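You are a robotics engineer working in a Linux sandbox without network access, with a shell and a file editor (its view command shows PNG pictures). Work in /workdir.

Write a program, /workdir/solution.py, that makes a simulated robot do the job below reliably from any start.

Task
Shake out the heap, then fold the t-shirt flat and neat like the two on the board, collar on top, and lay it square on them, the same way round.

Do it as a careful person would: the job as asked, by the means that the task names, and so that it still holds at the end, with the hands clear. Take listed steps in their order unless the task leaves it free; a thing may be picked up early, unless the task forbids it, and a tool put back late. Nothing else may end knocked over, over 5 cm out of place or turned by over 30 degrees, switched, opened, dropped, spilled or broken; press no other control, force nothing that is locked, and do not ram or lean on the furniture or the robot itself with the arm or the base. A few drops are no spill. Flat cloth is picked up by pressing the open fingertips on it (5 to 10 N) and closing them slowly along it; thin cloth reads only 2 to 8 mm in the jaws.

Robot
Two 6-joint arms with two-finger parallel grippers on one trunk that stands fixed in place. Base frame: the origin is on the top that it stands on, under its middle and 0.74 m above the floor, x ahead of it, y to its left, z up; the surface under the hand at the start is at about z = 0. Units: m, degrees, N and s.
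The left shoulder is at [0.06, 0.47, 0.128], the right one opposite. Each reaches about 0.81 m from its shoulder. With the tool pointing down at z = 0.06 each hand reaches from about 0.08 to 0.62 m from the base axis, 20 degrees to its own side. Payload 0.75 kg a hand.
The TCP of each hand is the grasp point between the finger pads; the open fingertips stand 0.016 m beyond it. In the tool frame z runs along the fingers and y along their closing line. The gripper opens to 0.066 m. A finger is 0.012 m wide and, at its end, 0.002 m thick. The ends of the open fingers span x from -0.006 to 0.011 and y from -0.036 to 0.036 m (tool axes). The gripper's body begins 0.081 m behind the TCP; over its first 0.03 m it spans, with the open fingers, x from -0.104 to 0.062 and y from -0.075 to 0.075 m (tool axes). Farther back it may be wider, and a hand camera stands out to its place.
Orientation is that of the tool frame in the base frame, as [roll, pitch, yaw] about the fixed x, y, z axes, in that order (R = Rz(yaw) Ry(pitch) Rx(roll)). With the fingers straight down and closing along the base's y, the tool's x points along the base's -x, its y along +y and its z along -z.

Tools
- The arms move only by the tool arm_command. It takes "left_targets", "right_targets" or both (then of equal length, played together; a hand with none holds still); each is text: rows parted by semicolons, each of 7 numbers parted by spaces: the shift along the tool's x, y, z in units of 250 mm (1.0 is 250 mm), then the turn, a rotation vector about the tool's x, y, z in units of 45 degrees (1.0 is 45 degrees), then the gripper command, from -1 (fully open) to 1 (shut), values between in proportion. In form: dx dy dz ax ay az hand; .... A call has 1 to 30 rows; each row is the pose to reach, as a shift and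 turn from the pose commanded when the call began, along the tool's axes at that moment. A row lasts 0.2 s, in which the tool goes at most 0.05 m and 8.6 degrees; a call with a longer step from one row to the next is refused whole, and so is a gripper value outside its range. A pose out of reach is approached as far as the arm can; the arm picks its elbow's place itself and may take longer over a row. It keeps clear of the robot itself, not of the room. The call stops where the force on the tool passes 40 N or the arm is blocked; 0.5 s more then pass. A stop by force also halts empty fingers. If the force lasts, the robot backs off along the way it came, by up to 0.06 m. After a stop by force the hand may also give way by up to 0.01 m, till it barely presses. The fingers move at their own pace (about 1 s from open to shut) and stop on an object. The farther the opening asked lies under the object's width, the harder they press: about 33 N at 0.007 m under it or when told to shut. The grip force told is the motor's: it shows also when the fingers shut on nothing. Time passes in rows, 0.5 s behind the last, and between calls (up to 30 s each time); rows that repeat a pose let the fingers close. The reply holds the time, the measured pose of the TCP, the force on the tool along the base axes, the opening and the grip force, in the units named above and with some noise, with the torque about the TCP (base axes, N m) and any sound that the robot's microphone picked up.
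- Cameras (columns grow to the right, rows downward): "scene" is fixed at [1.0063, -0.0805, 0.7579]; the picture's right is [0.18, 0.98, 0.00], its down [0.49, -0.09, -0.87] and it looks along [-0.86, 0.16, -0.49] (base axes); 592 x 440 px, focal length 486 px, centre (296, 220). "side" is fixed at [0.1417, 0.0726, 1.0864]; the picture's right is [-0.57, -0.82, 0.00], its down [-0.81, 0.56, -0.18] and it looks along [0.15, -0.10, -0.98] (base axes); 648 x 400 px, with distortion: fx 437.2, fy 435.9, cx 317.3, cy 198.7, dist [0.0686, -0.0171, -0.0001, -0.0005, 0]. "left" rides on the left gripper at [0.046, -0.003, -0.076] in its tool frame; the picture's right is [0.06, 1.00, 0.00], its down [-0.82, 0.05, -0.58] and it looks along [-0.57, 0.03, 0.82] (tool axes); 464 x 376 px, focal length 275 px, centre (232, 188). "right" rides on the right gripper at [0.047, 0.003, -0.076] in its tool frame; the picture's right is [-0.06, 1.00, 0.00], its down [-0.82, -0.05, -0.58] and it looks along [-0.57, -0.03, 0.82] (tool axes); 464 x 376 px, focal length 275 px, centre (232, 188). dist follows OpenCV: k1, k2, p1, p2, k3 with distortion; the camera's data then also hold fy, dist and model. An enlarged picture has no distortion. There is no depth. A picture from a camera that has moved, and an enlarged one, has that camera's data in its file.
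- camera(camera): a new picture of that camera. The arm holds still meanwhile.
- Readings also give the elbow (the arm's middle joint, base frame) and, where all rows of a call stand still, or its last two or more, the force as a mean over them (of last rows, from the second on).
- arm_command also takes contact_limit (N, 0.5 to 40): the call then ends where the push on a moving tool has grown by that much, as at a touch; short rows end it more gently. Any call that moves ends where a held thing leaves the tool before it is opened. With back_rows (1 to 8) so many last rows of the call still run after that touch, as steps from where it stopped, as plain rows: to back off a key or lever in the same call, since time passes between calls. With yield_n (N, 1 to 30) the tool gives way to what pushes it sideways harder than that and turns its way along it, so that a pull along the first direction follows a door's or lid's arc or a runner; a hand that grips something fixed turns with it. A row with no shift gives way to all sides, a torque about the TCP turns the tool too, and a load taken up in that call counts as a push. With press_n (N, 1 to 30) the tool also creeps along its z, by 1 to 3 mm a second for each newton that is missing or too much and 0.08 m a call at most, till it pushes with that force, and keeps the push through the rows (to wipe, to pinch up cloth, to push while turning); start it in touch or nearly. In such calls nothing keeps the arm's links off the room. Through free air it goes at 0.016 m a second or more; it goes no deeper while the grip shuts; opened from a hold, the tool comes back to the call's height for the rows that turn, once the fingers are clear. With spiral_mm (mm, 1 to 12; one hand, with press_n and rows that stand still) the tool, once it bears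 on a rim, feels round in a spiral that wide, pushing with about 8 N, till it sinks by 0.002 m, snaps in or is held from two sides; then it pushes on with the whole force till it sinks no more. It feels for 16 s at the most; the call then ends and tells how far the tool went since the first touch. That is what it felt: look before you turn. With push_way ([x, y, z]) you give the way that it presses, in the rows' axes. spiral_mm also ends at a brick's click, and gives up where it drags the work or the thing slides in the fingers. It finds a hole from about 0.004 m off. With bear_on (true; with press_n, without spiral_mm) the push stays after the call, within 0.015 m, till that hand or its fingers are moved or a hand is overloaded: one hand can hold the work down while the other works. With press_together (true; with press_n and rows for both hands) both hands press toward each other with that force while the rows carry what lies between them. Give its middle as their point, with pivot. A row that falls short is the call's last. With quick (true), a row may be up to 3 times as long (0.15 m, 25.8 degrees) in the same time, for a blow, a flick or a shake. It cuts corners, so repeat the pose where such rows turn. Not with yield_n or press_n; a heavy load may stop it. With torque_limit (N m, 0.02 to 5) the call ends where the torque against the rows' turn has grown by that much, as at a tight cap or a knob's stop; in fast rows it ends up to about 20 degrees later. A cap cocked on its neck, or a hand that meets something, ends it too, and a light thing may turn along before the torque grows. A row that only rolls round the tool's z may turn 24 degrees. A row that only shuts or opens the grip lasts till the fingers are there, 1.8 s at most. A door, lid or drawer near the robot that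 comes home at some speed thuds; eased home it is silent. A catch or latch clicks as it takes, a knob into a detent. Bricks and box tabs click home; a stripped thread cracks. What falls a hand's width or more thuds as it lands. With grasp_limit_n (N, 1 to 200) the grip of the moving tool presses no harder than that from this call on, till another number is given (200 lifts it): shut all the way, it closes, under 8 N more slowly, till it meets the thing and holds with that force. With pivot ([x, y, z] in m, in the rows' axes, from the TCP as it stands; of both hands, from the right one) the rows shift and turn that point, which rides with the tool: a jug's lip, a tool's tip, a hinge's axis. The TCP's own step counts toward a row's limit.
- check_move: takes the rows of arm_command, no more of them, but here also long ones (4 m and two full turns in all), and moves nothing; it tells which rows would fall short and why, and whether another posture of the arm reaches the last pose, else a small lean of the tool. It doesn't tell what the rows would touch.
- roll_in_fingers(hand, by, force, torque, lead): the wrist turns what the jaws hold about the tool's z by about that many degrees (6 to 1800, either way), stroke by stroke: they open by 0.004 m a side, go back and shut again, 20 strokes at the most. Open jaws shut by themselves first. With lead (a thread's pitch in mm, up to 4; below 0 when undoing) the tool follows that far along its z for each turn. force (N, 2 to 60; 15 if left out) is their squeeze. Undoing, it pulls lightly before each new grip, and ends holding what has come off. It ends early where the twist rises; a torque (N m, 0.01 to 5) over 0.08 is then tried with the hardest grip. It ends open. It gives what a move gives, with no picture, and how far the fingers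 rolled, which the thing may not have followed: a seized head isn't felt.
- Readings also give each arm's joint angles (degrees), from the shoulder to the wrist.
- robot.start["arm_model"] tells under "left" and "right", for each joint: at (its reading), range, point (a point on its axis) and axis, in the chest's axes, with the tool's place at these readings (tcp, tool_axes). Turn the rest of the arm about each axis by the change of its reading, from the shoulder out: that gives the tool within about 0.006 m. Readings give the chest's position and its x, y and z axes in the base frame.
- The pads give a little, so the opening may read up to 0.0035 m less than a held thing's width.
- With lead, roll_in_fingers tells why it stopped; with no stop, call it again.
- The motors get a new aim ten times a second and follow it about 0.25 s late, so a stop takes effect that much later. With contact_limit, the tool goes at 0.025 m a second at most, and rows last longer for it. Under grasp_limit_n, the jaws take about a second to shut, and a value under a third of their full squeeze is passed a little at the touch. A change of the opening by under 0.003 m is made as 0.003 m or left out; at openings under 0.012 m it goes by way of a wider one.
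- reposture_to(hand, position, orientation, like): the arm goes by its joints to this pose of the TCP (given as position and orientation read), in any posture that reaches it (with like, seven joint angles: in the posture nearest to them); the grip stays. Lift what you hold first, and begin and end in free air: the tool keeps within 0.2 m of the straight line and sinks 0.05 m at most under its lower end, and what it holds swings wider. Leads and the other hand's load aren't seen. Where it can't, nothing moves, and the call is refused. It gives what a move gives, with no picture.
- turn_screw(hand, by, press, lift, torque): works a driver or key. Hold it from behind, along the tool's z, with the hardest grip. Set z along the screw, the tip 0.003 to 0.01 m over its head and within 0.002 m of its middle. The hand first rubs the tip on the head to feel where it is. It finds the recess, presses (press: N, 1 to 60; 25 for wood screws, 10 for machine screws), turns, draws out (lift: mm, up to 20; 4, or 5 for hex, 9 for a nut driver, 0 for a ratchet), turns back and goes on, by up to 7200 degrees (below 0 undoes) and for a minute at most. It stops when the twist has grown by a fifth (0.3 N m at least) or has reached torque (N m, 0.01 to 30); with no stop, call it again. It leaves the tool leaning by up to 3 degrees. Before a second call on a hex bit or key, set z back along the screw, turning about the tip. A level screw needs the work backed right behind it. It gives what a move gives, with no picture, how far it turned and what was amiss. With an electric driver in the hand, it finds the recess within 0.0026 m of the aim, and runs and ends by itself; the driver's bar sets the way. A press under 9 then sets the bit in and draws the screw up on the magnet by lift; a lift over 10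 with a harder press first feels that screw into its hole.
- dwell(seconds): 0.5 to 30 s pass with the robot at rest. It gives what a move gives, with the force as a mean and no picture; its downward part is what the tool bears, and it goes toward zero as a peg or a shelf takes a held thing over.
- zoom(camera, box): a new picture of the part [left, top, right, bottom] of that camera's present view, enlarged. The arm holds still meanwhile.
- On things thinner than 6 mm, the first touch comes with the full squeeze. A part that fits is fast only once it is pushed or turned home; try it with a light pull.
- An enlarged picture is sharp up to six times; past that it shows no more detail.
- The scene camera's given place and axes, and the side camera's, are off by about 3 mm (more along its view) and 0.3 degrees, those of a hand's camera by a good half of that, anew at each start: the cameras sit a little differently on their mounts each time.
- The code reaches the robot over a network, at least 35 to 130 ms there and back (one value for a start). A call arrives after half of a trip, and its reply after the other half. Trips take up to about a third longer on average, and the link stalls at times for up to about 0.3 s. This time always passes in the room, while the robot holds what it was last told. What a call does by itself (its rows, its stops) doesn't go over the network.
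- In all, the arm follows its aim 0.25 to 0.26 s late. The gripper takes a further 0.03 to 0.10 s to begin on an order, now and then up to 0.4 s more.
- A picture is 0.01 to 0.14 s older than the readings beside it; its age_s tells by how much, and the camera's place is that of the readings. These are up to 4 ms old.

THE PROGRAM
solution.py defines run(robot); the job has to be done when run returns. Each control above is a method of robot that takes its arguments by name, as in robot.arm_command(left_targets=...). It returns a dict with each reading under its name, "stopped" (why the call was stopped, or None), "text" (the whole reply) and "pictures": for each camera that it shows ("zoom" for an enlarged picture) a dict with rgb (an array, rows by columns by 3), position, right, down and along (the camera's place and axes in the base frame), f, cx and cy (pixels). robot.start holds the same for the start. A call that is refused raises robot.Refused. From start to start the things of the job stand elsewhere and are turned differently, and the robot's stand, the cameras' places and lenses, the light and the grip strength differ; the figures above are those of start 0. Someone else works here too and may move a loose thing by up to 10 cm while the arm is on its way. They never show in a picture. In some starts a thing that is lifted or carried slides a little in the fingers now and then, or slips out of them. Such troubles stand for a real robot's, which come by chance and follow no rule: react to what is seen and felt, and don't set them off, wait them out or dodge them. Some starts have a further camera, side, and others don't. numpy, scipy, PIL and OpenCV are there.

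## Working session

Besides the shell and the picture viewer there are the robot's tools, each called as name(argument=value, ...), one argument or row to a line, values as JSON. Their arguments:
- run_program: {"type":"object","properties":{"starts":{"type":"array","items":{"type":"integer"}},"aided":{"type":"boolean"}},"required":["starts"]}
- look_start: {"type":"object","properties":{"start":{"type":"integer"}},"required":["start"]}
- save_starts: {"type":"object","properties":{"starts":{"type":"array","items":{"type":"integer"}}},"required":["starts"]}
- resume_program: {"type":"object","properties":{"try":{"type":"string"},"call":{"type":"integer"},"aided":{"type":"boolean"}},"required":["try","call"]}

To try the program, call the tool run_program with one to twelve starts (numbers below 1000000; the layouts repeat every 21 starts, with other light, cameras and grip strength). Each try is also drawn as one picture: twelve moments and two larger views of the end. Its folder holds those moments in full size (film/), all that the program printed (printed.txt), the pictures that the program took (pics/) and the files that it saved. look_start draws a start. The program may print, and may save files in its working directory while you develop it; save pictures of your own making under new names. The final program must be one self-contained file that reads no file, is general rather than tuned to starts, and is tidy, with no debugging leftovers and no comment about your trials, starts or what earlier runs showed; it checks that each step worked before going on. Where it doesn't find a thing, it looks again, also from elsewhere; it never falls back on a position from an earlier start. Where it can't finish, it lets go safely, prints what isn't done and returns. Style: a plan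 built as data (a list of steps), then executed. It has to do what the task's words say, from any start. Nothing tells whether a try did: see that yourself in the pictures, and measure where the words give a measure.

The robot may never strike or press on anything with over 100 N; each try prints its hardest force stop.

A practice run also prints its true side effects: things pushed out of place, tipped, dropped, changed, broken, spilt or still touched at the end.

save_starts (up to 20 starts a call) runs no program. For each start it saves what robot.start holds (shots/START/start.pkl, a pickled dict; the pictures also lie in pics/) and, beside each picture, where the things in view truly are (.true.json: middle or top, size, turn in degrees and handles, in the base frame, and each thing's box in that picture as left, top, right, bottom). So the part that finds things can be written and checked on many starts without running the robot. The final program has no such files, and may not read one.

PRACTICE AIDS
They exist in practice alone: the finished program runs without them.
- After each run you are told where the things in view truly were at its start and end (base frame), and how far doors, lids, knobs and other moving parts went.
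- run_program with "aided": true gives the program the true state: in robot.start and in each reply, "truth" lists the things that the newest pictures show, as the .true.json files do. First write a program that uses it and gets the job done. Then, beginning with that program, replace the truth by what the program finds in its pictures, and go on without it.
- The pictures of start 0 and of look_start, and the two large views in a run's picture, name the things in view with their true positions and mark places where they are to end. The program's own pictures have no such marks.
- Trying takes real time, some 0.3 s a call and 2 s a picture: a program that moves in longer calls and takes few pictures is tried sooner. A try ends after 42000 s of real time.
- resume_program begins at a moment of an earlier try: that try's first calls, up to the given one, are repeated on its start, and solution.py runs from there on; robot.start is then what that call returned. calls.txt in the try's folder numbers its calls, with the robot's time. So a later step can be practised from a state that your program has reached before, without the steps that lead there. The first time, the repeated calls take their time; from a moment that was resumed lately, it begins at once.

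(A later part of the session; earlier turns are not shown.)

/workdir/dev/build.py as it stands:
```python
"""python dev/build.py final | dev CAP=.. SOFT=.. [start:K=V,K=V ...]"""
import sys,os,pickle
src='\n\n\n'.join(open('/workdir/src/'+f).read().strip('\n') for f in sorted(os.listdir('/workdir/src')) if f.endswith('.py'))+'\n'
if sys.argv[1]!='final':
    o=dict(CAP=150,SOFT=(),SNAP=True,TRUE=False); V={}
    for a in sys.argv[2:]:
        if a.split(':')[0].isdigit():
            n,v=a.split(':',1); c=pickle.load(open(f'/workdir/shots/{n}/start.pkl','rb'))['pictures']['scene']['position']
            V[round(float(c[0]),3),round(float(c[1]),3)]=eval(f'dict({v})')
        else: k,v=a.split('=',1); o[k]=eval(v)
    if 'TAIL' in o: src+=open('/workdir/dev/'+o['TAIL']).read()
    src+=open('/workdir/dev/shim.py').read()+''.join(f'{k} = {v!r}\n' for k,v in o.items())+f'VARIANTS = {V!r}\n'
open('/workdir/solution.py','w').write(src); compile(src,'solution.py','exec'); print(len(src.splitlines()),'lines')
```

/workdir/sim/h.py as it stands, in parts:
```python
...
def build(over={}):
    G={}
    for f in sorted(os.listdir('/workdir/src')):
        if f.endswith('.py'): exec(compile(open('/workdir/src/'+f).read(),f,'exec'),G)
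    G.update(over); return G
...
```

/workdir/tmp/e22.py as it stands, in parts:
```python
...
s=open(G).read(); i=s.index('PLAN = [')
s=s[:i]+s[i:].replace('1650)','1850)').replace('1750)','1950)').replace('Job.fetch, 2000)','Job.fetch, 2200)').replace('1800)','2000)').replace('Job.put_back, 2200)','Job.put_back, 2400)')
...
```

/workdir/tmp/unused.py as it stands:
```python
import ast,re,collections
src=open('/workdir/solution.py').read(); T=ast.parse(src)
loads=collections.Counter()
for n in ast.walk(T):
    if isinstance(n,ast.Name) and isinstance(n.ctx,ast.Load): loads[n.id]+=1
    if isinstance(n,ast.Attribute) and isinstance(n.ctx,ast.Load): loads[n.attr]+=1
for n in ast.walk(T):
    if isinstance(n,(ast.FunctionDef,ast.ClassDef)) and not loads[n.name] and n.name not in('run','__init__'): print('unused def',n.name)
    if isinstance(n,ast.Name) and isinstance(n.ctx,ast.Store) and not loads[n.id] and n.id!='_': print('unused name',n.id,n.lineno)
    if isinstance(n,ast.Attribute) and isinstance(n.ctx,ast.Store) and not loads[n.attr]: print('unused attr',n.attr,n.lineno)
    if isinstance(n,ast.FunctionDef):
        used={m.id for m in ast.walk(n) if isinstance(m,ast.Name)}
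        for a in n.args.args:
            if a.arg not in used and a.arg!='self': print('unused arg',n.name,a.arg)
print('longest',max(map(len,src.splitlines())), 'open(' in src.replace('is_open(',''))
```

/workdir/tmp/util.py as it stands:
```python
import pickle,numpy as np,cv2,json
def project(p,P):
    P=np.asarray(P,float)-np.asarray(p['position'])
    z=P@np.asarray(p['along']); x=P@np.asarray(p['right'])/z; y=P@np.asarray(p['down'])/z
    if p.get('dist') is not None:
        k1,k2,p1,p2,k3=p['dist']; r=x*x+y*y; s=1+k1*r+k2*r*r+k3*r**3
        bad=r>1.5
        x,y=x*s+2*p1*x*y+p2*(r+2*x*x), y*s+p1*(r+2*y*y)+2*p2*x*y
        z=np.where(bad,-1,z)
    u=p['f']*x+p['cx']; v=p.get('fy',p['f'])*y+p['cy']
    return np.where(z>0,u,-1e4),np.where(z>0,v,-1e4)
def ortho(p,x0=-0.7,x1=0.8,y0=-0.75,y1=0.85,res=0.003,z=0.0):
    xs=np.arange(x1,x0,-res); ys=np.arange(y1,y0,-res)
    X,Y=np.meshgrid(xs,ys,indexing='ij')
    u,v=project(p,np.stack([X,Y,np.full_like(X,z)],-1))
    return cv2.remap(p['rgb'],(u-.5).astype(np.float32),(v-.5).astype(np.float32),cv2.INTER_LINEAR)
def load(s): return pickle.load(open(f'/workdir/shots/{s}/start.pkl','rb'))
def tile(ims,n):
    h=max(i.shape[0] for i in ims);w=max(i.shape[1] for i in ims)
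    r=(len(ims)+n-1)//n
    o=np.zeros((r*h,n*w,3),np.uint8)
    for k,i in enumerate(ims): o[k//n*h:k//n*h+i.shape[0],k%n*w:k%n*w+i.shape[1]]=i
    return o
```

```bash
cd /workdir; cat sim/h.py; time (MODE="lays cloth board" timeout 500 python tmp/reh.py > tmp/reh.out 2>&1); grep -c . tmp/reh.out; grep "FAIL\|Error" tmp/reh.out | cut -c1-600
```

```text
"""stand-in harness: python h.py FIRST LAST flat|heap|strip start:seed ... [K=V ...]"""
import sys,os,time,traceback,pickle
os.environ['OPENBLAS_NUM_THREADS']='1'
sys.path[:0]=['/workdir/sim','/workdir/tmp']
import numpy as np,cv2
cv2.setNumThreads(1)
from fake import Fake
from util import tile
def build(over={}):
    G={}
    for f in sorted(os.listdir('/workdir/src')):
        if f.endswith('.py'): exec(compile(open('/workdir/src/'+f).read(),f,'exec'),G)
    G.update(over); return G
def play(start,seed,state,first,last,over={},cl={},film=False):
    G=build(over); par=dict(bend=.008,comp=.12,shear=1.); par.update(cl)
    r=Fake(start,seed,None,film=film,**par); job=G['Job'](r); ims=[]; log=[]
    def snap(tag,c=(.13,.1),w=.8):
        a=r.top(c,w,over.get('PX',200)).copy(); cv2.putText(a,f'{start}:{seed} {tag} {r.t:.0f}',(2,11),0,.38,(255,255,0),1); ims.append(a)
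    req=G['require']
    def soft(c,m):
        if not c and sys._getframe(1).f_code.co_name in('measure_piece','inspect') and not over.get('STRICT'): log.append('!'+m)
        else: req(c,m)
    G['require']=soft
    co=G['cheapest_of']
    def co2(plan,choices,*m):
        why=[]
        def p2(*c):
            try: o=plan(*c); why.append(round(float(o[0]),1)); return o
            except G['Trouble'] as e: why.append(str(e)[-14:]); raise
        try: return co(p2,choices,*m)
        finally:
            if over.get('WHY'): log.append([(i,w) for i,w in enumerate(why) if not isinstance(w,str)])
    G['cheapest_of']=co2
    ch=G['Hands'].cheapest
    def ch2(self,options):
        try: return ch(self,options)
        except G['Trouble']:
            if over.get('WHY',0)>1: log.append({h:(p[0,:3].round(2).tolist(),round(float(G['clearance'](h,p,self.arms.room).max()),3),round(float(abs(p[:,5]).min()))) for h,(p,c) in options.items()})
            raise
    G['Hands'].cheapest=ch2
    bf=G['Job'].by_middle
    def bf2(self,*a):
        try: return bf(self,*a)
        except G['Trouble'] as e:
            if over.get('WHY'): log.append(f'mid:{str(e)[-12:]}')
            raise
    G['Job'].by_middle=bf2
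    ca=G['Hands'].carry
    def ca2(self,*a,**k):
        ca(self,*a,**k)
        if over.get('CARRY_PIC') and sys._getframe(1).f_code.co_name.startswith('fold'): r.film,f=[],r.film; r.shot(); ims.append(r.film[0][1][10:210,20:220].copy()); r.film=f
    G['Hands'].carry=ca2
    rg=np.random.RandomState(seed+start); B=job.board
    B.find=lambda:job.eyes.note_pile(G['Frame'](r.pile[:2],r.pyaw+90))
    def bring(goal,*a):
        r.move_pile(goal.origin+rg.uniform(-.012,.012,2),goal.angle-90+rg.uniform(-6,6)); B.locate(goal)
        log.append(f"pile err {np.round((job.eyes.pile.origin-r.pile[:2])*1000)} {G['wrap'](job.eyes.pile.angle-r.pyaw-90):.1f}")
    B.bring=bring
    ho=G['Hands'].hoist
    def ho2(self,places):
        ho(self,places)
        if over.get('HANG_PIC'):
            log.append({h:[r.c.UV[list(a['att'])][:,:2].min(0).round(2).tolist(),r.c.UV[list(a['att'])][:,:2].max(0).round(2).tolist()] for h,a in r.A.items() if a['held']})
            m=(r.A['left']['p']+r.A['right']['p'])/2; d=r.A['left']['p']-r.A['right']['p']; d[2]=0; d/=np.linalg.norm(d); al=np.cross([0,0,1],d); m[2]=.27
            ims.append(r.render(m-al*1.2,np.stack([d*-np.sign(np.cross([0,0,-1],al)@d)*-1,[0,0,-1],al],1),380,100,100,200,200).copy())
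    G['Hands'].hoist=ho2
    for nm in('lay','trail'):
        def w(self,*a,_f=getattr(G['Job'],nm),_n=nm): _f(self,*a); snap(_n)
        setattr(G['Job'],nm,w)
    ok=True
    try:
        job.survey(); log.clear()
        if state is not None:
            state(r.c,job)
            for i in range(30): r.c.step()
            if first>1: job.view=job.eyes.look(); job.unseen=job.view.cloth&False; job.shirt=G['Shirt'](job.view,None,job.unseen)
        for i in range(first,last+1):
            name,fn,_=G['PLAN'][i]
            fn(job)
            if fn.__name__=='fold_sides': snap('end',r.pile[:2],.45); log.append(str(r.score()))
            elif fn.__name__=='fold_across': snap('across'); log.append(f'len {job.length:.3f}')
    except G['Trouble'] as e:
        ok=False; log.append('TROUBLE '+str(e)+' @'+'/'.join(f'{f.name}:{f.lineno}' for f in traceback.extract_tb(e.__traceback__)[1:])); snap('trouble')
    return dict(ok=ok,log=log,ims=ims,r=r,job=job,G=G)
def parse(av):
    over={};cl={};jobs=[]
    for a in av:
        if '=' in a:
            k,v=a.split('='); (cl if k in('bend','mu','mug','th','shear','comp','slip','side','ghost','double') else over)[k]=eval(v)
        else: jobs.append(tuple(map(int,a.split(':'))))
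    return over,cl,jobs
def one(a):
    (start,seed),first,last,mode,over,cl=a; t0=time.time(); rg=np.random.RandomState(seed)
    def flat(c,job):
        ang=[115,-60,25,205][seed%4]+rg.uniform(-8,8); c.flat([(.2,.12),(.2,.13),(.23,.17),(.2,.15)][seed%4],ang,up=bool(seed//4%2))
    try: o=play(start,seed,flat if mode=='flat' else None,first,last,over,cl,film=over.get('FILM',0))
    except Exception: return f'{start}:{seed} CRASH '+traceback.format_exc()[-700:],[],[]
    r=o['r']; return f"{start}:{seed} t={r.t:.0f} awake={r.awake:.0f} calls={r.calls} wall={time.time()-t0:.0f} {o['log']} {r.notes[:5]}",o['ims'],[a for t,a in r.film or []]
if __name__=='__main__':
    from multiprocessing import Pool
    first,last,mode=int(sys.argv[1]),int(sys.argv[2]),sys.argv[3]; over,cl,jobs=parse(sys.argv[4:])
    with Pool(2) as p: res=p.map(one,[(j,first,last,mode,over,cl) for j in jobs],1)
    n=max(max(len(x[1]) for x in res),1); ims=[]
    for t,a,f in res: print(t); ims+=a+[np.zeros((1,1,3),'u1')]*(n-len(a))
    if n<=4: n*=2
    cv2.imwrite('/workdir/tmp/'+over.get('OUT','o')+'.png',tile(ims,n)[...,::-1])
    if res[0][2]: cv2.imwrite('/workdir/tmp/f.png',tile(res[0][2][:63],9)[...,::-1])
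21
real	2m12.678s
user	4m6.877s
sys	0m4.338s
```

```bash
cd /workdir; cut -c1-50,200-600 tmp/reh.out | sed 's/.*| fetch/fetch/' | cut -c1-200; cat tmp/mc.py; cat tmp/fx.py
```

```text
0 b43 9 | b35 9 | H 6 | 3r0.378 | Hup 11 | 3l0.378stroke, move][0.1  0.2  0.01][ -4  23 100] x3 | [-0.02   0.008] -8
1 b43 13 | b35 16 | H 14 | 3r0.378 | Hup 7 | 3l0.3| [0.006 0.009] -9
2 b43 19 | b35 16 | H 20 | 3r0.378 | Hup 4 | 3l0.3x4 | [-0.009  0.025] -15
3 b43 18 | b35 18 | H 12 | 3r0.378 | Hup 16 | 3l0.5 | [-0.003 -0.006] -0
4 b43 24 | b35 21 | H 18 | 3r0.378 | Hup 8 | 3l0.3 | [ 0.013 -0.003] -6
5 b43 12 | b35 12 | H 2 | 2r0.378 | Hup 4 | 2l0.3734l:[stroke, move][0.1  0.19 0.01][-3 23 99] x5 | [ 0.009 -0.006] -6
6 b43 15 | b35 16 | H 13 | 3r0.378 | Hup 18 | 3l0.4l:[stroke, move][0.07 0.2  0.01][ 0 23 90] x3 | [ 0.011 -0.001] -2
7 b43 15 | b35 15 | H 18 | 3r0.378 | Hup 15 | 3l0.34l:[stroke, move][0.1  0.23 0.01][-3 23 97] x4 | [-0.006  0.002] -5
8 b43 10 | b35 10 | H 3 | 3r0.378 | Hup 8 | 3l0.37 | [0.005 0.006] -4
9 b43 21 | b35 19 | H 16 | 3r0.378 | Hup 7 | 3l0.36] x5 | [-0.011  0.009] -9
10 b43 8 | b35 8 | H 19 | 3r0.378 | Hup 3 | 3l0.37roke, move][0.09 0.19 0.01][-3 23 99] x3 | [0.001 0.003] -5
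11 b43 22 | b35 19 | H 20 | 3r0.378 | Hup 3 | 3l0. x3 | [-0.009 -0.   ] -4
fetch 8 x3 | [0. 0. 0.] | Z -2r:[pinch, move][0.37 0.03 0.04][ 4 18 78] | back -34l:[stroke, move][0.11 0.23 0.01][ -6  22 106] x3 | [ 0.001 -0.005] -3
13 b43 17 | b35 17 | H 7 | 3r0.378 | Hup 13 | 3l0.l:[stroke, move][0.07 0.24 0.01][-2 23 95] x5 | [ 0.001 -0.005] -3
14 b43 21 | b35 22 | H 22 | 3r0.378 | Hup 4 | 3l0.4 | [ 0.004 -0.004] -6
15 b43 24 | b35 22 | H 22 | 3r0.378 | Hup 8 | 3l0.4l:[stroke, move][0.08 0.25 0.01][-1 23 92] x8 | [-0.005  0.005] -8
16 b43 15 | b35 15 | H 6 | 3r0.378 | Hup -1r:[pinctch 3 x5 | [0. 0. 0.] | Z -1l:[pat, move][-0.08  0.1   0.12][ 17  -6 -18] | back -34l:[stroke, move][0.08 0.19 0.01][-1 23 93] x7 | [0.003 0.01 ] 1
17 b43 14 | b35 14 | H 4 | 3r0.378 | Hup 10 | 2l0.tch 8 x3 | [0. 0. 0.] | Z 0 | back -34l:[stroke, move][0.09 0.24 0.01][-3 23 99] x4 | [0.004 0.004] -8
18 b43 3 | b35 5 | H 2 | 2r0.378 | Hup 4 | 2l0.378move][0.09 0.1  0.17][  9   0 108] | back -34l:[stroke, move][0.11 0.24 0.01][ -6  22 106] x5 | [-0.008 -0.012] -8
19 b43 13 | b35 13 | H 3 | 3r0.378 | Hup 14 | 3l0. x5 | [-0.003  0.   ] -7
20 b43 16 | b35 16 | H 5 | 3r0.378 | Hup 15 | 3l0.k -34l:[stroke, move][0.1  0.23 0.01][ -5  23 102] x3 | [ 0.008 -0.014] -5
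"""planner-only Monte Carlo of Board.bring by the rim: python mc.py [odd]"""
import sys,os,time; os.environ['OPENBLAS_NUM_THREADS']='1'; sys.path[:0]=['/workdir/sim']
from h import build
import numpy as np
exec([l for l in open('/workdir/tmp/reh.py') if l.startswith('PILES')][0])
ODD='odd' in sys.argv; FETCH='fetch' in sys.argv
def one(n):
    G=build(eval(os.environ.get('OVER','{}'))); F=G['Frame']; rg=np.random.RandomState(n); x,y,a=PILES[n%21]; home=F((x,y),a)
    E=type('E',(),{})(); B=G['Board'](None,E,None); B.top=.05 if FETCH else .075; cnt=[0]; worst=[9]; t0=time.process_time()
    def gap(f):
        o=[]
        for X,Y,r in [(0,0,.05),(.06,.47,.115)]:
            l=abs(f.local((X,Y)))-G['BOARD']/2; o.append(np.linalg.norm(np.maximum(l,0))-r)
        return min(o)
    while True:
        E.pile=F(home.origin+rg.normal(0,.015,2),a+rg.choice([-40,-30,30])) if ODD else home if FETCH else F(G['BAY'].origin+rg.uniform(-.013,.013,2),-5+rg.uniform(-7,7))
        if gap(E.pile)>0 or FETCH: break
    if 'pen' in sys.argv: B.by_rim.failures+=np.repeat([2,2,0,0,2] if n%2 else rg.randint(0,4,5),24)
    B.hitch_on=B.stroke=lambda *a:0
    def track(f):
        d=f.origin-E.pile.origin; L=np.linalg.norm(d); cnt[0]+=1
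        E.pile=F(f.origin+d*rg.normal(0,.05)+rg.normal(0,.003+.02*L,2),f.angle+rg.normal(0,1+12*L)); worst[0]=min(worst[0],gap(E.pile))
    B.track=track; ok=''
    try: B.bring(G['BAY'],.018,8) if FETCH else B.bring(home,.027,20)
    except G['Trouble'] as e: ok='F' if 'get to' in str(e) else 'N'
    return cnt[0],ok,worst[0],(time.process_time()-t0)/max(cnt[0],1)
if __name__=='__main__':
    from multiprocessing import Pool
    with Pool(2) as p: R=p.map(one,range(int(os.environ.get('N',42))),1)
    print(' '.join(f'{c}{ok}' for c,ok,*_ in R)); print('mean',np.mean([r[0] for r in R]).round(2),'fails',sum(bool(r[1]) for r in R),'hits>5mm',sum(r[2]<-.005 for r in R),'cpu',np.mean([r[3] for r in R]).round(2))
from fr import *
np.set_printoptions(precision=3,suppress=True,linewidth=150)
r=R('032_start350'); G=r.G; J=r.job; E=J.eyes; B=J.board; F=G['Frame']
sh=lambda f:f'({f.origin[0]:.3f},{f.origin[1]:.3f},{f.angle:.0f})'
def tip(f):
    p=pic(f); return np.array(p['position'])+.1*np.array(p['along'])
cam=r.camera
def camera(camera):
    o=cam(camera); r.n=num(r.last)+1; return o
r.camera=camera
def gf(there,expected,margin):
    s=E.sight('left',B.top-.005); return G['Glimpse'](s,E.tint,expected,margin,tip(r.last))
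B.glimpse_from=gf
fp=G['fit_pile']
def fit(gl,guess,top):
    def off(v): return G['outside'](gl,F(v[:2],v[2]),top,v[3:5],v[5:])
    def misses(v): return np.r_[off(v).max(1),(v[3:5]-G['SHOWN']).repeat(20)*.3,v[5:]*.1]
    if sum(len(g.rays) for g in gl)>40:
        v=[*guess.origin,guess.angle,*G['SHOWN'],0,0,0]
        for loss in('soft_l1','cauchy'): v=G['optimize'].least_squares(misses,v,loss=loss,f_scale=.003,x_scale=[1,1,300,1,1,3,3,3]).x
        o=off(v); print('   fit',num(r.last),len(gl),'from',sh(guess),'->',v,[ (round(((abs(o)<t)&(o<t).all(1,keepdims=True)).any(1).mean(),2)) for t in(.006,.009,.012)],((abs(o)<.006)&(o<.006).all(1,keepdims=True)).sum(0))
    return fp(gl,guess,top)
G['fit_pile']=fit
r.when(188.5); B.find(); home=E.pile; print('home',sh(home))
B.top=.075
r.n=233; B.locate(F((-.13,.17),10)); print('before last',sh(E.pile))
discs=[(0,0,.054),(.06,.47,.118)]
for k,st in B.by_rim.search(E.pile,home,*G['LEEWAY'],discs)[:4]: print(' plan',B.by_rim.hitch(k),B.by_rim.ways[k],st,sh(B.by_rim.frames(E.pile,k,st)[-1]))
k,st=B.by_rim.search(E.pile,home,*G['LEEWAY'],discs)[0]
r.n=248
try: B.track(B.by_rim.frames(E.pile,k,st)[-1]); print('tracked',sh(E.pile))
except G['Trouble'] as e: print(e)
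```

```bash
cd /workdir/tmp; sed -i 's/def fit(gl,guess,top):/def fit(gl,guess,top,*sh_):/; s/return fp(gl,guess,top)/return fp(gl,guess,top,*sh_)/' fx.py
sed -i 's/cnt\[0\]+=1$/cnt[0]+=1; B.lost=False/; s/(.06,.47,.115)\]/(.06,.47,.115),(-.075,.47,.07)]/' mc.py; grep -n "lost\|-.075" mc.py; (timeout 200 python fx.py 2>&1 | tail -20) ; timeout 150 python mc.py; timeout 150 python mc.py fetch
```

```text
12:        for X,Y,r in [(0,0,.05),(.06,.47,.115),(-.075,.47,.07)]:
21:        d=f.origin-E.pile.origin; L=np.linalg.norm(d); cnt[0]+=1; B.lost=False
   fit 127 3 from (-0.225,0.173,50) -> [-0.235  0.164 51.75   0.209  0.23   0.     0.02   0.006] [np.float64(0.91), np.float64(0.98), np.float64(1.0)] [170 158]
home (-0.235,0.164,52)
   fit 234 2 from (-0.130,0.170,10) -> [-0.158  0.145 15.204  0.21   0.231  0.     0.     0.   ] [np.float64(0.73), np.float64(0.86), np.float64(0.92)] [29 42]
before last (-0.158,0.145,15)
 plan (np.float64(-0.045), np.float64(0.129)) 165.0 10 (-0.286,0.104,28)
 plan (np.float64(-0.045), np.float64(0.129)) 150.0 13 (-0.313,0.119,38)
 plan (np.float64(-0.045), np.float64(0.129)) 165.0 13 (-0.323,0.087,32)
 plan (np.float64(-0.045), np.float64(0.129)) 150.0 12 (-0.302,0.123,36)
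   fit 255 3 from (-0.286,0.104,28) -> [-0.302  0.113 40.735  0.213  0.234 -0.053 -0.016  0.002] [np.float64(0.44), np.float64(0.5), np.float64(0.57)] [128  56]
tracked (-0.302,0.113,41)
4 6 6 4 4 5 4 3 5 4 2 3 2 6 6 7 6 5 3 4 2 3 5 5 4 4 4 3 3 7 4 2 3 3 6 5 6 7 4 3 4 2
mean 4.24 fails 0 hits>5mm 0 cpu 0.27
3 4 5 3 3 3 3 3 5 5 3 3 3 5 4 4 6 4 3 3 3 3 4 4 3 3 4 3 3 4 4 3 3 3 6 5 4 5 4 3 3 3
mean 3.69 fails 0 hits>5mm 0 cpu 0.28
```

```bash
cd /workdir; python dev/build.py final; python tmp/unused.py; rm -rf src_v14; cp -r src src_v14; cp solution.py hist/final_v14.py
cat >> solution.py <<'EOF'


# ---- practice only: end the try after so many minutes of real time
import time as _time
_run, _T0, CAP = run, _time.time(), 168
class TimeUp(BaseException): pass
class Capped:
    def __init__(s, robot): s.r, s.start, s.Refused = robot, robot.start, robot.Refused
    def __getattr__(s, name):
        def call(**k):
            if _time.time() - _T0 > CAP * 60: raise TimeUp()
            return getattr(s.r, name)(**k)
        return call
def run(robot):
    try: _run(Capped(robot))
    except TimeUp: print('TIME UP')
EOF
python -c "
import solution as s, pickle
class R:
    start=pickle.load(open('shots/0/start.pkl','rb')); Refused=ValueError
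    def arm_command(self,**k): print('called',list(k)); s._T0-=1e6; return self.start
    def camera(self,**k): print('cam',k); s._T0-=1e6; return self.start
s.run(R())
"; grep -n "robot\b" src/*.py | grep -v '"""' | head -20; rm -rf __pycache__
```

```text
1603 lines
longest 168 False
0 s: look the table over
called ['left_targets', 'right_targets', 'quick']
TIME UP
src/a_base.py:3:Lengths are in metres and angles in degrees, in the robot's base frame. A place on the shirt
src/a_base.py:15:# The robot.
src/b_arms.py:158:    def __init__(self, robot):
src/b_arms.py:159:        self.robot, self.reading, self.room = robot, robot.start, []
src/b_arms.py:209:            self.reading = self.robot.arm_command(**targets, **options, **({'quick': True} if quick else {}))
src/b_arms.py:210:        except self.robot.Refused as refusal:
src/c_eyes.py:103:    def __init__(self, robot, arms):
src/c_eyes.py:104:        self.robot, self.arms, self.pile, self.alarm = robot, arms, None, False
src/c_eyes.py:105:        self.cameras = [name for name in ('side', 'scene') if name in robot.start['pictures']]
src/c_eyes.py:112:        return Sight(self.robot.camera(camera=camera)['pictures'][camera], height, body)
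src/e_hands.py:161:        self.off_robot = 4 * np.min([distance(GRID, 0) - MAST_FOOT, *(distance(GRID, foot[:2]) - 0.08 for foot in SHOULDER.values())], 0)
src/e_hands.py:193:        needs = [(self.off_robot, lattice(width / 2, 0.1, 0.02) + (0, 0.1), 0), (self.sweep, lattice(0.16, 0.15, 0.05) + (0, 0.2), -0.025)]
src/e_hands.py:217:        needs = [(self.off_robot, body, 0), (self.sweep, np.vstack([body, (0.25, 0.12)]), -0.015), (2 * self.room, 0.9 * body, 0.03)]
src/e_hands.py:225:        needs = [(off_bay, piece, 0.015), (self.off_robot, piece, 0), (self.sweep, np.vstack([piece, lattice(0.12, 0.01, 0.04) + (0, RUN_UP)]), -0.01),
src/g_job.py:24:    def __init__(self, robot):
src/g_job.py:25:        self.arms = Arms(robot)
src/g_job.py:26:        self.eyes = Eyes(robot, self.arms)
src/g_job.py:376:def run(robot):
src/g_job.py:377:    job, steps, index, setbacks = Job(robot), [step for _, step, *_ in PLAN], 0, [0] * len(PLAN)
```

```bash
cd /workdir; ls runs | tail -3; tail -16 solution.py
```

```text
032_start354
032_start355
032_start356


# ---- practice only: end the try after so many minutes of real time
import time as _time
_run, _T0, CAP = run, _time.time(), 168
class TimeUp(BaseException): pass
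class Capped:
    def __init__(s, robot): s.r, s.start, s.Refused = robot, robot.start, robot.Refused
    def __getattr__(s, name):
        def call(**k):
            if _time.time() - _T0 > CAP * 60: raise TimeUp()
            return getattr(s.r, name)(**k)
        return call
def run(robot):
    try: _run(Capped(robot))
    except TimeUp: print('TIME UP')
```

run_program(
  starts=[350,353,357,358,359,360,361,362,363,364,365,366],
  aided=false,
)

```text
start 350: the program ran to its end; ended at 355 s after 213 calls; force stops 0; side effects: none; picture: runs/033_start350/film.png
truly, at the start (base frame, m): junior t-shirt middle [0.027, -0.199, 0.035], its own corners (two of the hem, then the upper outer ends) [[-0.033, -0.253, 0.002], [0.008, -0.186, 0.001], [0.109, -0.256, 0.001], [-0.067, -0.19, 0.003]], the middle of its top edge [0.13, -0.172, 0.002], 17% lying open; shirt tub middle [0.495, -0.285, 0.045], turned 54.0 degrees
truly, at the end (base frame, m): junior t-shirt middle [-0.254, 0.132, 0.061], its own corners (two of the hem, then the upper outer ends) [[-0.15, 0.18, 0.052], [-0.128, 0.17, 0.052], [-0.284, 0.163, 0.06], [-0.226, 0.128, 0.051]], the middle of its top edge [-0.168, 0.205, 0.062], 28% lying open; shirt tub middle [0.495, -0.285, 0.045], turned 54.0 degrees
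0 s: look the table over
1 s: make room
1 s: shake out the heap
34 s: spread the shirt
125 s: fold the shirt across
143 s: check the cross fold
147 s: fetch the board
224 s: fold the sides under on the pile
268 s: check the shirt on the pile
271 s: put the board back
Done.

start 353: the program ran to its end; ended at 1254 s after 684 calls; force stops 0; side effects: shirt loose is still touched; picture: runs/033_start353/film.png
truly, at the start (base frame, m): junior t-shirt middle [-0.041, -0.155, 0.035], its own corners (two of the hem, then the upper outer ends) [[0.019, -0.101, 0.002], [-0.022, -0.167, 0.001], [-0.123, -0.097, 0.001], [0.053, -0.164, 0.003]], the middle of its top edge [-0.144, -0.182, 0.002], 17% lying open; shirt tub middle [0.364, -0.245, 0.045], turned 47.0 degrees
truly, at the end (base frame, m): junior t-shirt middle [0.225, 0.09, 0.006], its own corners (two of the hem, then the upper outer ends) [[0.024, 0.244, 0.016], [0.084, -0.066, 0.008], [0.347, -0.072, 0.001], [0.307, 0.354, 0.007]], the middle of its top edge [0.424, 0.099, 0.002], 78% lying open; shirt tub middle [0.364, -0.245, 0.045], turned 47.0 degrees
0 s: look the table over
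1 s: make room
1 s: shake out the heap
34 s: spread the shirt
129 s: fold the shirt across
150 s: check the cross fold
154 s: fetch the board
250 s: fold the sides under on the pile
295 s: check the shirt on the pile
Could not check the shirt on the pile: the shirt is creased.
297 s: make room
367 s: shake out the heap
402 s: spread the shirt
537 s: fold the shirt across
556 s: check the cross fold
558 s: fetch the board
653 s: fold the sides under on the pile
696 s: check the shirt on the pile
Could not check the shirt on the pile: cloth juts out of the pile.
699 s: make room
800 s: shake out the heap
832 s: spread the shirt
944 s: fold the shirt across
963 s: check the cross fold
966 s: fetch the board
1046 s: fold the sides under on the pile
1090 s: check the shirt on the pile
Could not check the shirt on the pile: cloth juts out of the pile.
1092 s: make room
1162 s: shake out the heap
1194 s: spread the shirt
1244 s: fold the shirt across
TIME UP

start 357: the program ran to its end; ended at 397 s after 237 calls; force stops 0; side effects: none; picture: runs/033_start357/film.png
truly, at the start (base frame, m): junior t-shirt middle [-0.008, -0.164, 0.035], its own corners (two of the hem, then the upper outer ends) [[-0.068, -0.217, 0.002], [-0.027, -0.151, 0.001], [0.073, -0.221, 0.001], [-0.102, -0.155, 0.003]], the middle of its top edge [0.094, -0.136, 0.002], 17% lying open; shirt tub middle [0.428, -0.277, 0.045], turned 36.0 degrees
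truly, at the end (base frame, m): junior t-shirt middle [-0.298, 0.124, 0.06], its own corners (two of the hem, then the upper outer ends) [[-0.196, 0.169, 0.052], [-0.146, 0.144, 0.043], [-0.324, 0.145, 0.072], [-0.264, 0.094, 0.052]], the middle of its top edge [-0.203, 0.175, 0.062], 29% lying open; shirt tub middle [0.428, -0.277, 0.045], turned 36.0 degrees
0 s: look the table over
1 s: make room
1 s: shake out the heap
31 s: spread the shirt
197 s: fold the shirt across
217 s: check the cross fold
219 s: fetch the board
285 s: fold the sides under on the pile
324 s: check the shirt on the pile
327 s: put the board back
Done.

start 358: the program ran to its end; ended at 312 s after 192 calls; force stops 0; side effects: none; picture: runs/033_start358/film.png
truly, at the start (base frame, m): junior t-shirt middle [0.027, -0.199, 0.035], its own corners (two of the hem, then the upper outer ends) [[-0.033, -0.253, 0.002], [0.008, -0.186, 0.001], [0.109, -0.256, 0.001], [-0.067, -0.19, 0.003]], the middle of its top edge [0.13, -0.172, 0.002], 17% lying open; shirt tub middle [0.446, -0.274, 0.045], turned 38.0 degrees
truly, at the end (base frame, m): junior t-shirt middle [-0.225, 0.119, 0.061], its own corners (two of the hem, then the upper outer ends) [[-0.147, 0.167, 0.052], [-0.104, 0.13, 0.057], [-0.247, 0.131, 0.065], [-0.173, 0.118, 0.051]], the middle of its top edge [-0.133, 0.217, 0.046], 29% lying open; shirt tub middle [0.446, -0.274, 0.045], turned 38.0 degrees
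0 s: look the table over
1 s: make room
1 s: shake out the heap
30 s: spread the shirt
86 s: fold the shirt across
105 s: check the cross fold
108 s: fetch the board
189 s: fold the sides under on the pile
228 s: check the shirt on the pile
231 s: put the board back
Done.

start 359: the program ran to its end; ended at 432 s after 248 calls; force stops 0; side effects: none; picture: runs/033_start359/film.png
truly, at the start (base frame, m): junior t-shirt middle [0.027, -0.199, 0.035], its own corners (two of the hem, then the upper outer ends) [[-0.033, -0.253, 0.002], [0.008, -0.186, 0.001], [0.109, -0.256, 0.001], [-0.067, -0.19, 0.003]], the middle of its top edge [0.13, -0.172, 0.002], 17% lying open; shirt tub middle [0.463, -0.283, 0.045], turned 43.0 degrees
truly, at the end (base frame, m): junior t-shirt middle [-0.232, 0.137, 0.061], its own corners (two of the hem, then the upper outer ends) [[-0.183, 0.206, 0.055], [-0.158, 0.17, 0.062], [-0.247, 0.177, 0.063], [-0.178, 0.148, 0.053]], the middle of its top edge [-0.124, 0.222, 0.052], 31% lying open; shirt tub middle [0.463, -0.283, 0.045], turned 43.0 degrees
0 s: look the table over
1 s: make room
1 s: shake out the heap
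34 s: spread the shirt
189 s: fold the shirt across
208 s: check the cross fold
211 s: fetch the board
313 s: fold the sides under on the pile
357 s: check the shirt on the pile
360 s: put the board back
Done.

start 360: the program ran to its end; ended at 364 s after 217 calls; force stops 0; side effects: none; picture: runs/033_start360/film.png
truly, at the start (base frame, m): junior t-shirt middle [0.027, -0.199, 0.035], its own corners (two of the hem, then the upper outer ends) [[-0.033, -0.253, 0.002], [0.008, -0.186, 0.001], [0.109, -0.256, 0.001], [-0.067, -0.19, 0.003]], the middle of its top edge [0.13, -0.172, 0.002], 17% lying open; shirt tub middle [0.436, -0.32, 0.045], turned 59.0 degrees
truly, at the end (base frame, m): junior t-shirt middle [-0.229, 0.155, 0.062], its own corners (two of the hem, then the upper outer ends) [[-0.144, 0.195, 0.052], [-0.138, 0.161, 0.052], [-0.241, 0.183, 0.066], [-0.172, 0.158, 0.055]], the middle of its top edge [-0.114, 0.208, 0.042], 29% lying open; shirt tub middle [0.436, -0.32, 0.045], turned 59.0 degrees
0 s: look the table over
1 s: make room
1 s: shake out the heap
32 s: spread the shirt
173 s: fold the shirt across
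194 s: check the cross fold
197 s: fetch the board
249 s: fold the sides under on the pile
290 s: check the shirt on the pile
293 s: put the board back
Done.

start 361: the program ran to its end; ended at 1126 s after 590 calls; force stops 0; side effects: shirt loose is still touched; picture: runs/033_start361/film.png
truly, at the start (base frame, m): junior t-shirt middle [-0.041, -0.155, 0.035], its own corners (two of the hem, then the upper outer ends) [[0.019, -0.101, 0.002], [-0.022, -0.167, 0.001], [-0.123, -0.097, 0.001], [0.053, -0.164, 0.003]], the middle of its top edge [-0.144, -0.182, 0.002], 17% lying open; shirt tub middle [0.355, -0.306, 0.045], turned 42.0 degrees
truly, at the end (base frame, m): junior t-shirt middle [0.15, 0.057, 0.011], its own corners (two of the hem, then the upper outer ends) [[0.279, 0.303, 0.012], [0.336, 0.059, 0.005], [0.036, -0.128, 0.001], [0.026, 0.215, 0.015]], the middle of its top edge [0.14, -0.015, 0.031], 53% lying open; shirt board middle [-0.348, 0.137, 0.005], turned -53.0 degrees; folded junior t-shirt middle [-0.352, 0.139, 0.019], turned -53.0 degrees; folded junior t-shirt middle [-0.353, 0.139, 0.04], turned -52.0 degrees
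0 s: look the table over
2 s: make room
2 s: shake out the heap
35 s: spread the shirt
339 s: fold the shirt across
359 s: check the cross fold
363 s: fetch the board
425 s: fold the sides under on the pile
472 s: check the shirt on the pile
Could not check the shirt on the pile: the shirt is creased.
475 s: make room
554 s: shake out the heap
585 s: spread the shirt
848 s: fold the shirt across
868 s: check the cross fold
872 s: fetch the board
934 s: fold the sides under on the pile
979 s: check the shirt on the pile
Could not check the shirt on the pile: the shirt is creased.
981 s: make room
1058 s: shake out the heap
1089 s: spread the shirt
TIME UP

start 362: the program ran to its end; ended at 1028 s after 522 calls; force stops 2, the hardest at 46 N; side effects: shirt loose is still touched; picture: runs/033_start362/film.png
truly, at the start (base frame, m): junior t-shirt middle [-0.041, -0.155, 0.035], its own corners (two of the hem, then the upper outer ends) [[0.019, -0.101, 0.002], [-0.022, -0.167, 0.001], [-0.123, -0.097, 0.001], [0.053, -0.164, 0.003]], the middle of its top edge [-0.144, -0.182, 0.002], 17% lying open; shirt tub middle [0.37, -0.245, 0.045], turned 48.0 degrees
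truly, at the end (base frame, m): junior t-shirt middle [0.236, 0.118, 0.007], its own corners (two of the hem, then the upper outer ends) [[0.13, -0.106, 0.014], [0.023, 0.184, 0.03], [0.203, 0.312, 0.004], [0.43, 0.018, 0.022]], the middle of its top edge [0.438, 0.213, 0.002], 79% lying open; shirt tub middle [0.37, -0.245, 0.045], turned 48.0 degrees
0 s: look the table over
1 s: make room
1 s: shake out the heap
29 s: spread the shirt
Could not spread the shirt: the shirt hangs from a hand.
260 s: shake out the heap
268 s: spread the shirt
437 s: fold the shirt across
457 s: check the cross fold
461 s: fetch the board
556 s: fold the sides under on the pile
604 s: check the shirt on the pile
Could not check the shirt on the pile: the shirt lies off the middle.
606 s: make room
666 s: shake out the heap
701 s: spread the shirt
Could not spread the shirt: the shirt does not come to lie flat.
832 s: shake out the heap
870 s: spread the shirt
TIME UP

start 363: the program ran to its end; ended at 312 s after 183 calls; force stops 0; side effects: none; picture: runs/033_start363/film.png
truly, at the start (base frame, m): junior t-shirt middle [-0.006, -0.19, 0.035], its own corners (two of the hem, then the upper outer ends) [[0.054, -0.136, 0.002], [0.013, -0.203, 0.001], [-0.087, -0.133, 0.001], [0.088, -0.199, 0.003]], the middle of its top edge [-0.108, -0.217, 0.002], 17% lying open; shirt tub middle [0.391, -0.333, 0.045], turned 49.0 degrees
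truly, at the end (base frame, m): junior t-shirt middle [-0.233, 0.164, 0.061], its own corners (two of the hem, then the upper outer ends) [[-0.121, 0.216, 0.052], [-0.145, 0.167, 0.057], [-0.248, 0.199, 0.072], [-0.186, 0.168, 0.056]], the middle of its top edge [-0.128, 0.2, 0.06], 30% lying open; shirt tub middle [0.391, -0.333, 0.045], turned 49.0 degrees
0 s: look the table over
1 s: make room
1 s: shake out the heap
34 s: spread the shirt
125 s: fold the shirt across
145 s: check the cross fold
148 s: fetch the board
211 s: fold the sides under on the pile
255 s: check the shirt on the pile
258 s: put the board back
Done.

start 364: the program ran to its end; ended at 454 s after 270 calls; force stops 0; side effects: none; picture: runs/033_start364/film.png
truly, at the start (base frame, m): junior t-shirt middle [-0.041, -0.155, 0.035], its own corners (two of the hem, then the upper outer ends) [[0.019, -0.101, 0.002], [-0.022, -0.167, 0.001], [-0.123, -0.097, 0.001], [0.053, -0.164, 0.003]], the middle of its top edge [-0.144, -0.182, 0.002], 17% lying open; shirt tub middle [0.371, -0.277, 0.045], turned 50.0 degrees
truly, at the end (base frame, m): junior t-shirt middle [-0.316, 0.21, 0.061], its own corners (two of the hem, then the upper outer ends) [[-0.209, 0.244, 0.053], [-0.184, 0.212, 0.053], [-0.324, 0.232, 0.06], [-0.265, 0.202, 0.051]], the middle of its top edge [-0.222, 0.272, 0.063], 28% lying open; shirt tub middle [0.371, -0.277, 0.045], turned 50.0 degrees
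0 s: look the table over
1 s: make room
1 s: shake out the heap
Could not shake out the heap: a pinch caught no cloth.
8 s: shake out the heap
44 s: spread the shirt
259 s: fold the shirt across
Could not fold the shirt across: a pinch caught no cloth.
266 s: fold the shirt across
288 s: check the cross fold
291 s: fetch the board
357 s: fold the sides under on the pile
396 s: check the shirt on the pile
398 s: put the board back
Done.

start 365: the program ran to its end; ended at 528 s after 296 calls; force stops 1, the hardest at 48 N; side effects: none; picture: runs/033_start365/film.png
truly, at the start (base frame, m): junior t-shirt middle [0.027, -0.199, 0.035], its own corners (two of the hem, then the upper outer ends) [[-0.033, -0.253, 0.002], [0.008, -0.186, 0.001], [0.109, -0.256, 0.001], [-0.067, -0.19, 0.003]], the middle of its top edge [0.13, -0.172, 0.002], 17% lying open; shirt tub middle [0.458, -0.271, 0.045], turned 57.0 degrees
truly, at the end (base frame, m): junior t-shirt middle [-0.272, 0.087, 0.061], its own corners (two of the hem, then the upper outer ends) [[-0.202, 0.159, 0.052], [-0.161, 0.108, 0.052], [-0.29, 0.12, 0.06], [-0.215, 0.104, 0.055]], the middle of its top edge [-0.174, 0.165, 0.048], 29% lying open; shirt tub middle [0.458, -0.271, 0.045], turned 57.0 degrees
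0 s: look the table over
1 s: make room
1 s: shake out the heap
31 s: spread the shirt
Could not spread the shirt: the shirt hangs from a hand.
102 s: shake out the heap
111 s: spread the shirt
273 s: fold the shirt across
293 s: check the cross fold
296 s: fetch the board
381 s: fold the sides under on the pile
423 s: check the shirt on the pile
426 s: put the board back
Could not put the board back: a move fell short.
507 s: put the board back
Done.

start 366: the program ran to its end; ended at 1189 s after 661 calls; force stops 0; side effects: shirt board was pushed out of place; shirt loose is still touched; picture: runs/033_start366/film.png
truly, at the start (base frame, m): junior t-shirt middle [-0.041, -0.155, 0.035], its own corners (two of the hem, then the upper outer ends) [[0.019, -0.101, 0.002], [-0.022, -0.167, 0.001], [-0.123, -0.097, 0.001], [0.053, -0.164, 0.003]], the middle of its top edge [-0.144, -0.182, 0.002], 17% lying open; shirt tub middle [0.372, -0.26, 0.045], turned 42.0 degrees
truly, at the end (base frame, m): junior t-shirt middle [0.316, 0.125, 0.006], its own corners (two of the hem, then the upper outer ends) [[0.463, 0.208, -0.04], [0.359, -0.033, 0.002], [0.271, -0.073, 0.004], [0.374, 0.292, -0.055]], the middle of its top edge [0.43, 0.077, 0.007], 44% lying open; folded junior t-shirt middle [0.029, 0.185, 0.019], turned -90.0 degrees; shirt board middle [0.032, 0.188, 0.005], turned -90.0 degrees; folded junior t-shirt middle [0.025, 0.189, 0.04], turned -88.0 degrees; shirt tub middle [0.372, -0.26, 0.045], turned 42.0 degrees
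0 s: look the table over
1 s: make room
1 s: shake out the heap
34 s: spread the shirt
245 s: fold the shirt across
264 s: check the cross fold
268 s: fetch the board
358 s: fold the sides under on the pile
402 s: check the shirt on the pile
Could not check the shirt on the pile: the shirt is creased.
404 s: make room
475 s: shake out the heap
511 s: spread the shirt
634 s: fold the shirt across
654 s: check the cross fold
658 s: fetch the board
741 s: fold the sides under on the pile
785 s: check the shirt on the pile
Could not check the shirt on the pile: the shirt is creased.
787 s: make room
861 s: shake out the heap
889 s: spread the shirt
1094 s: fold the shirt across
1114 s: check the cross fold
1118 s: fetch the board
1173 s: fold the sides under on the pile
TIME UP
```

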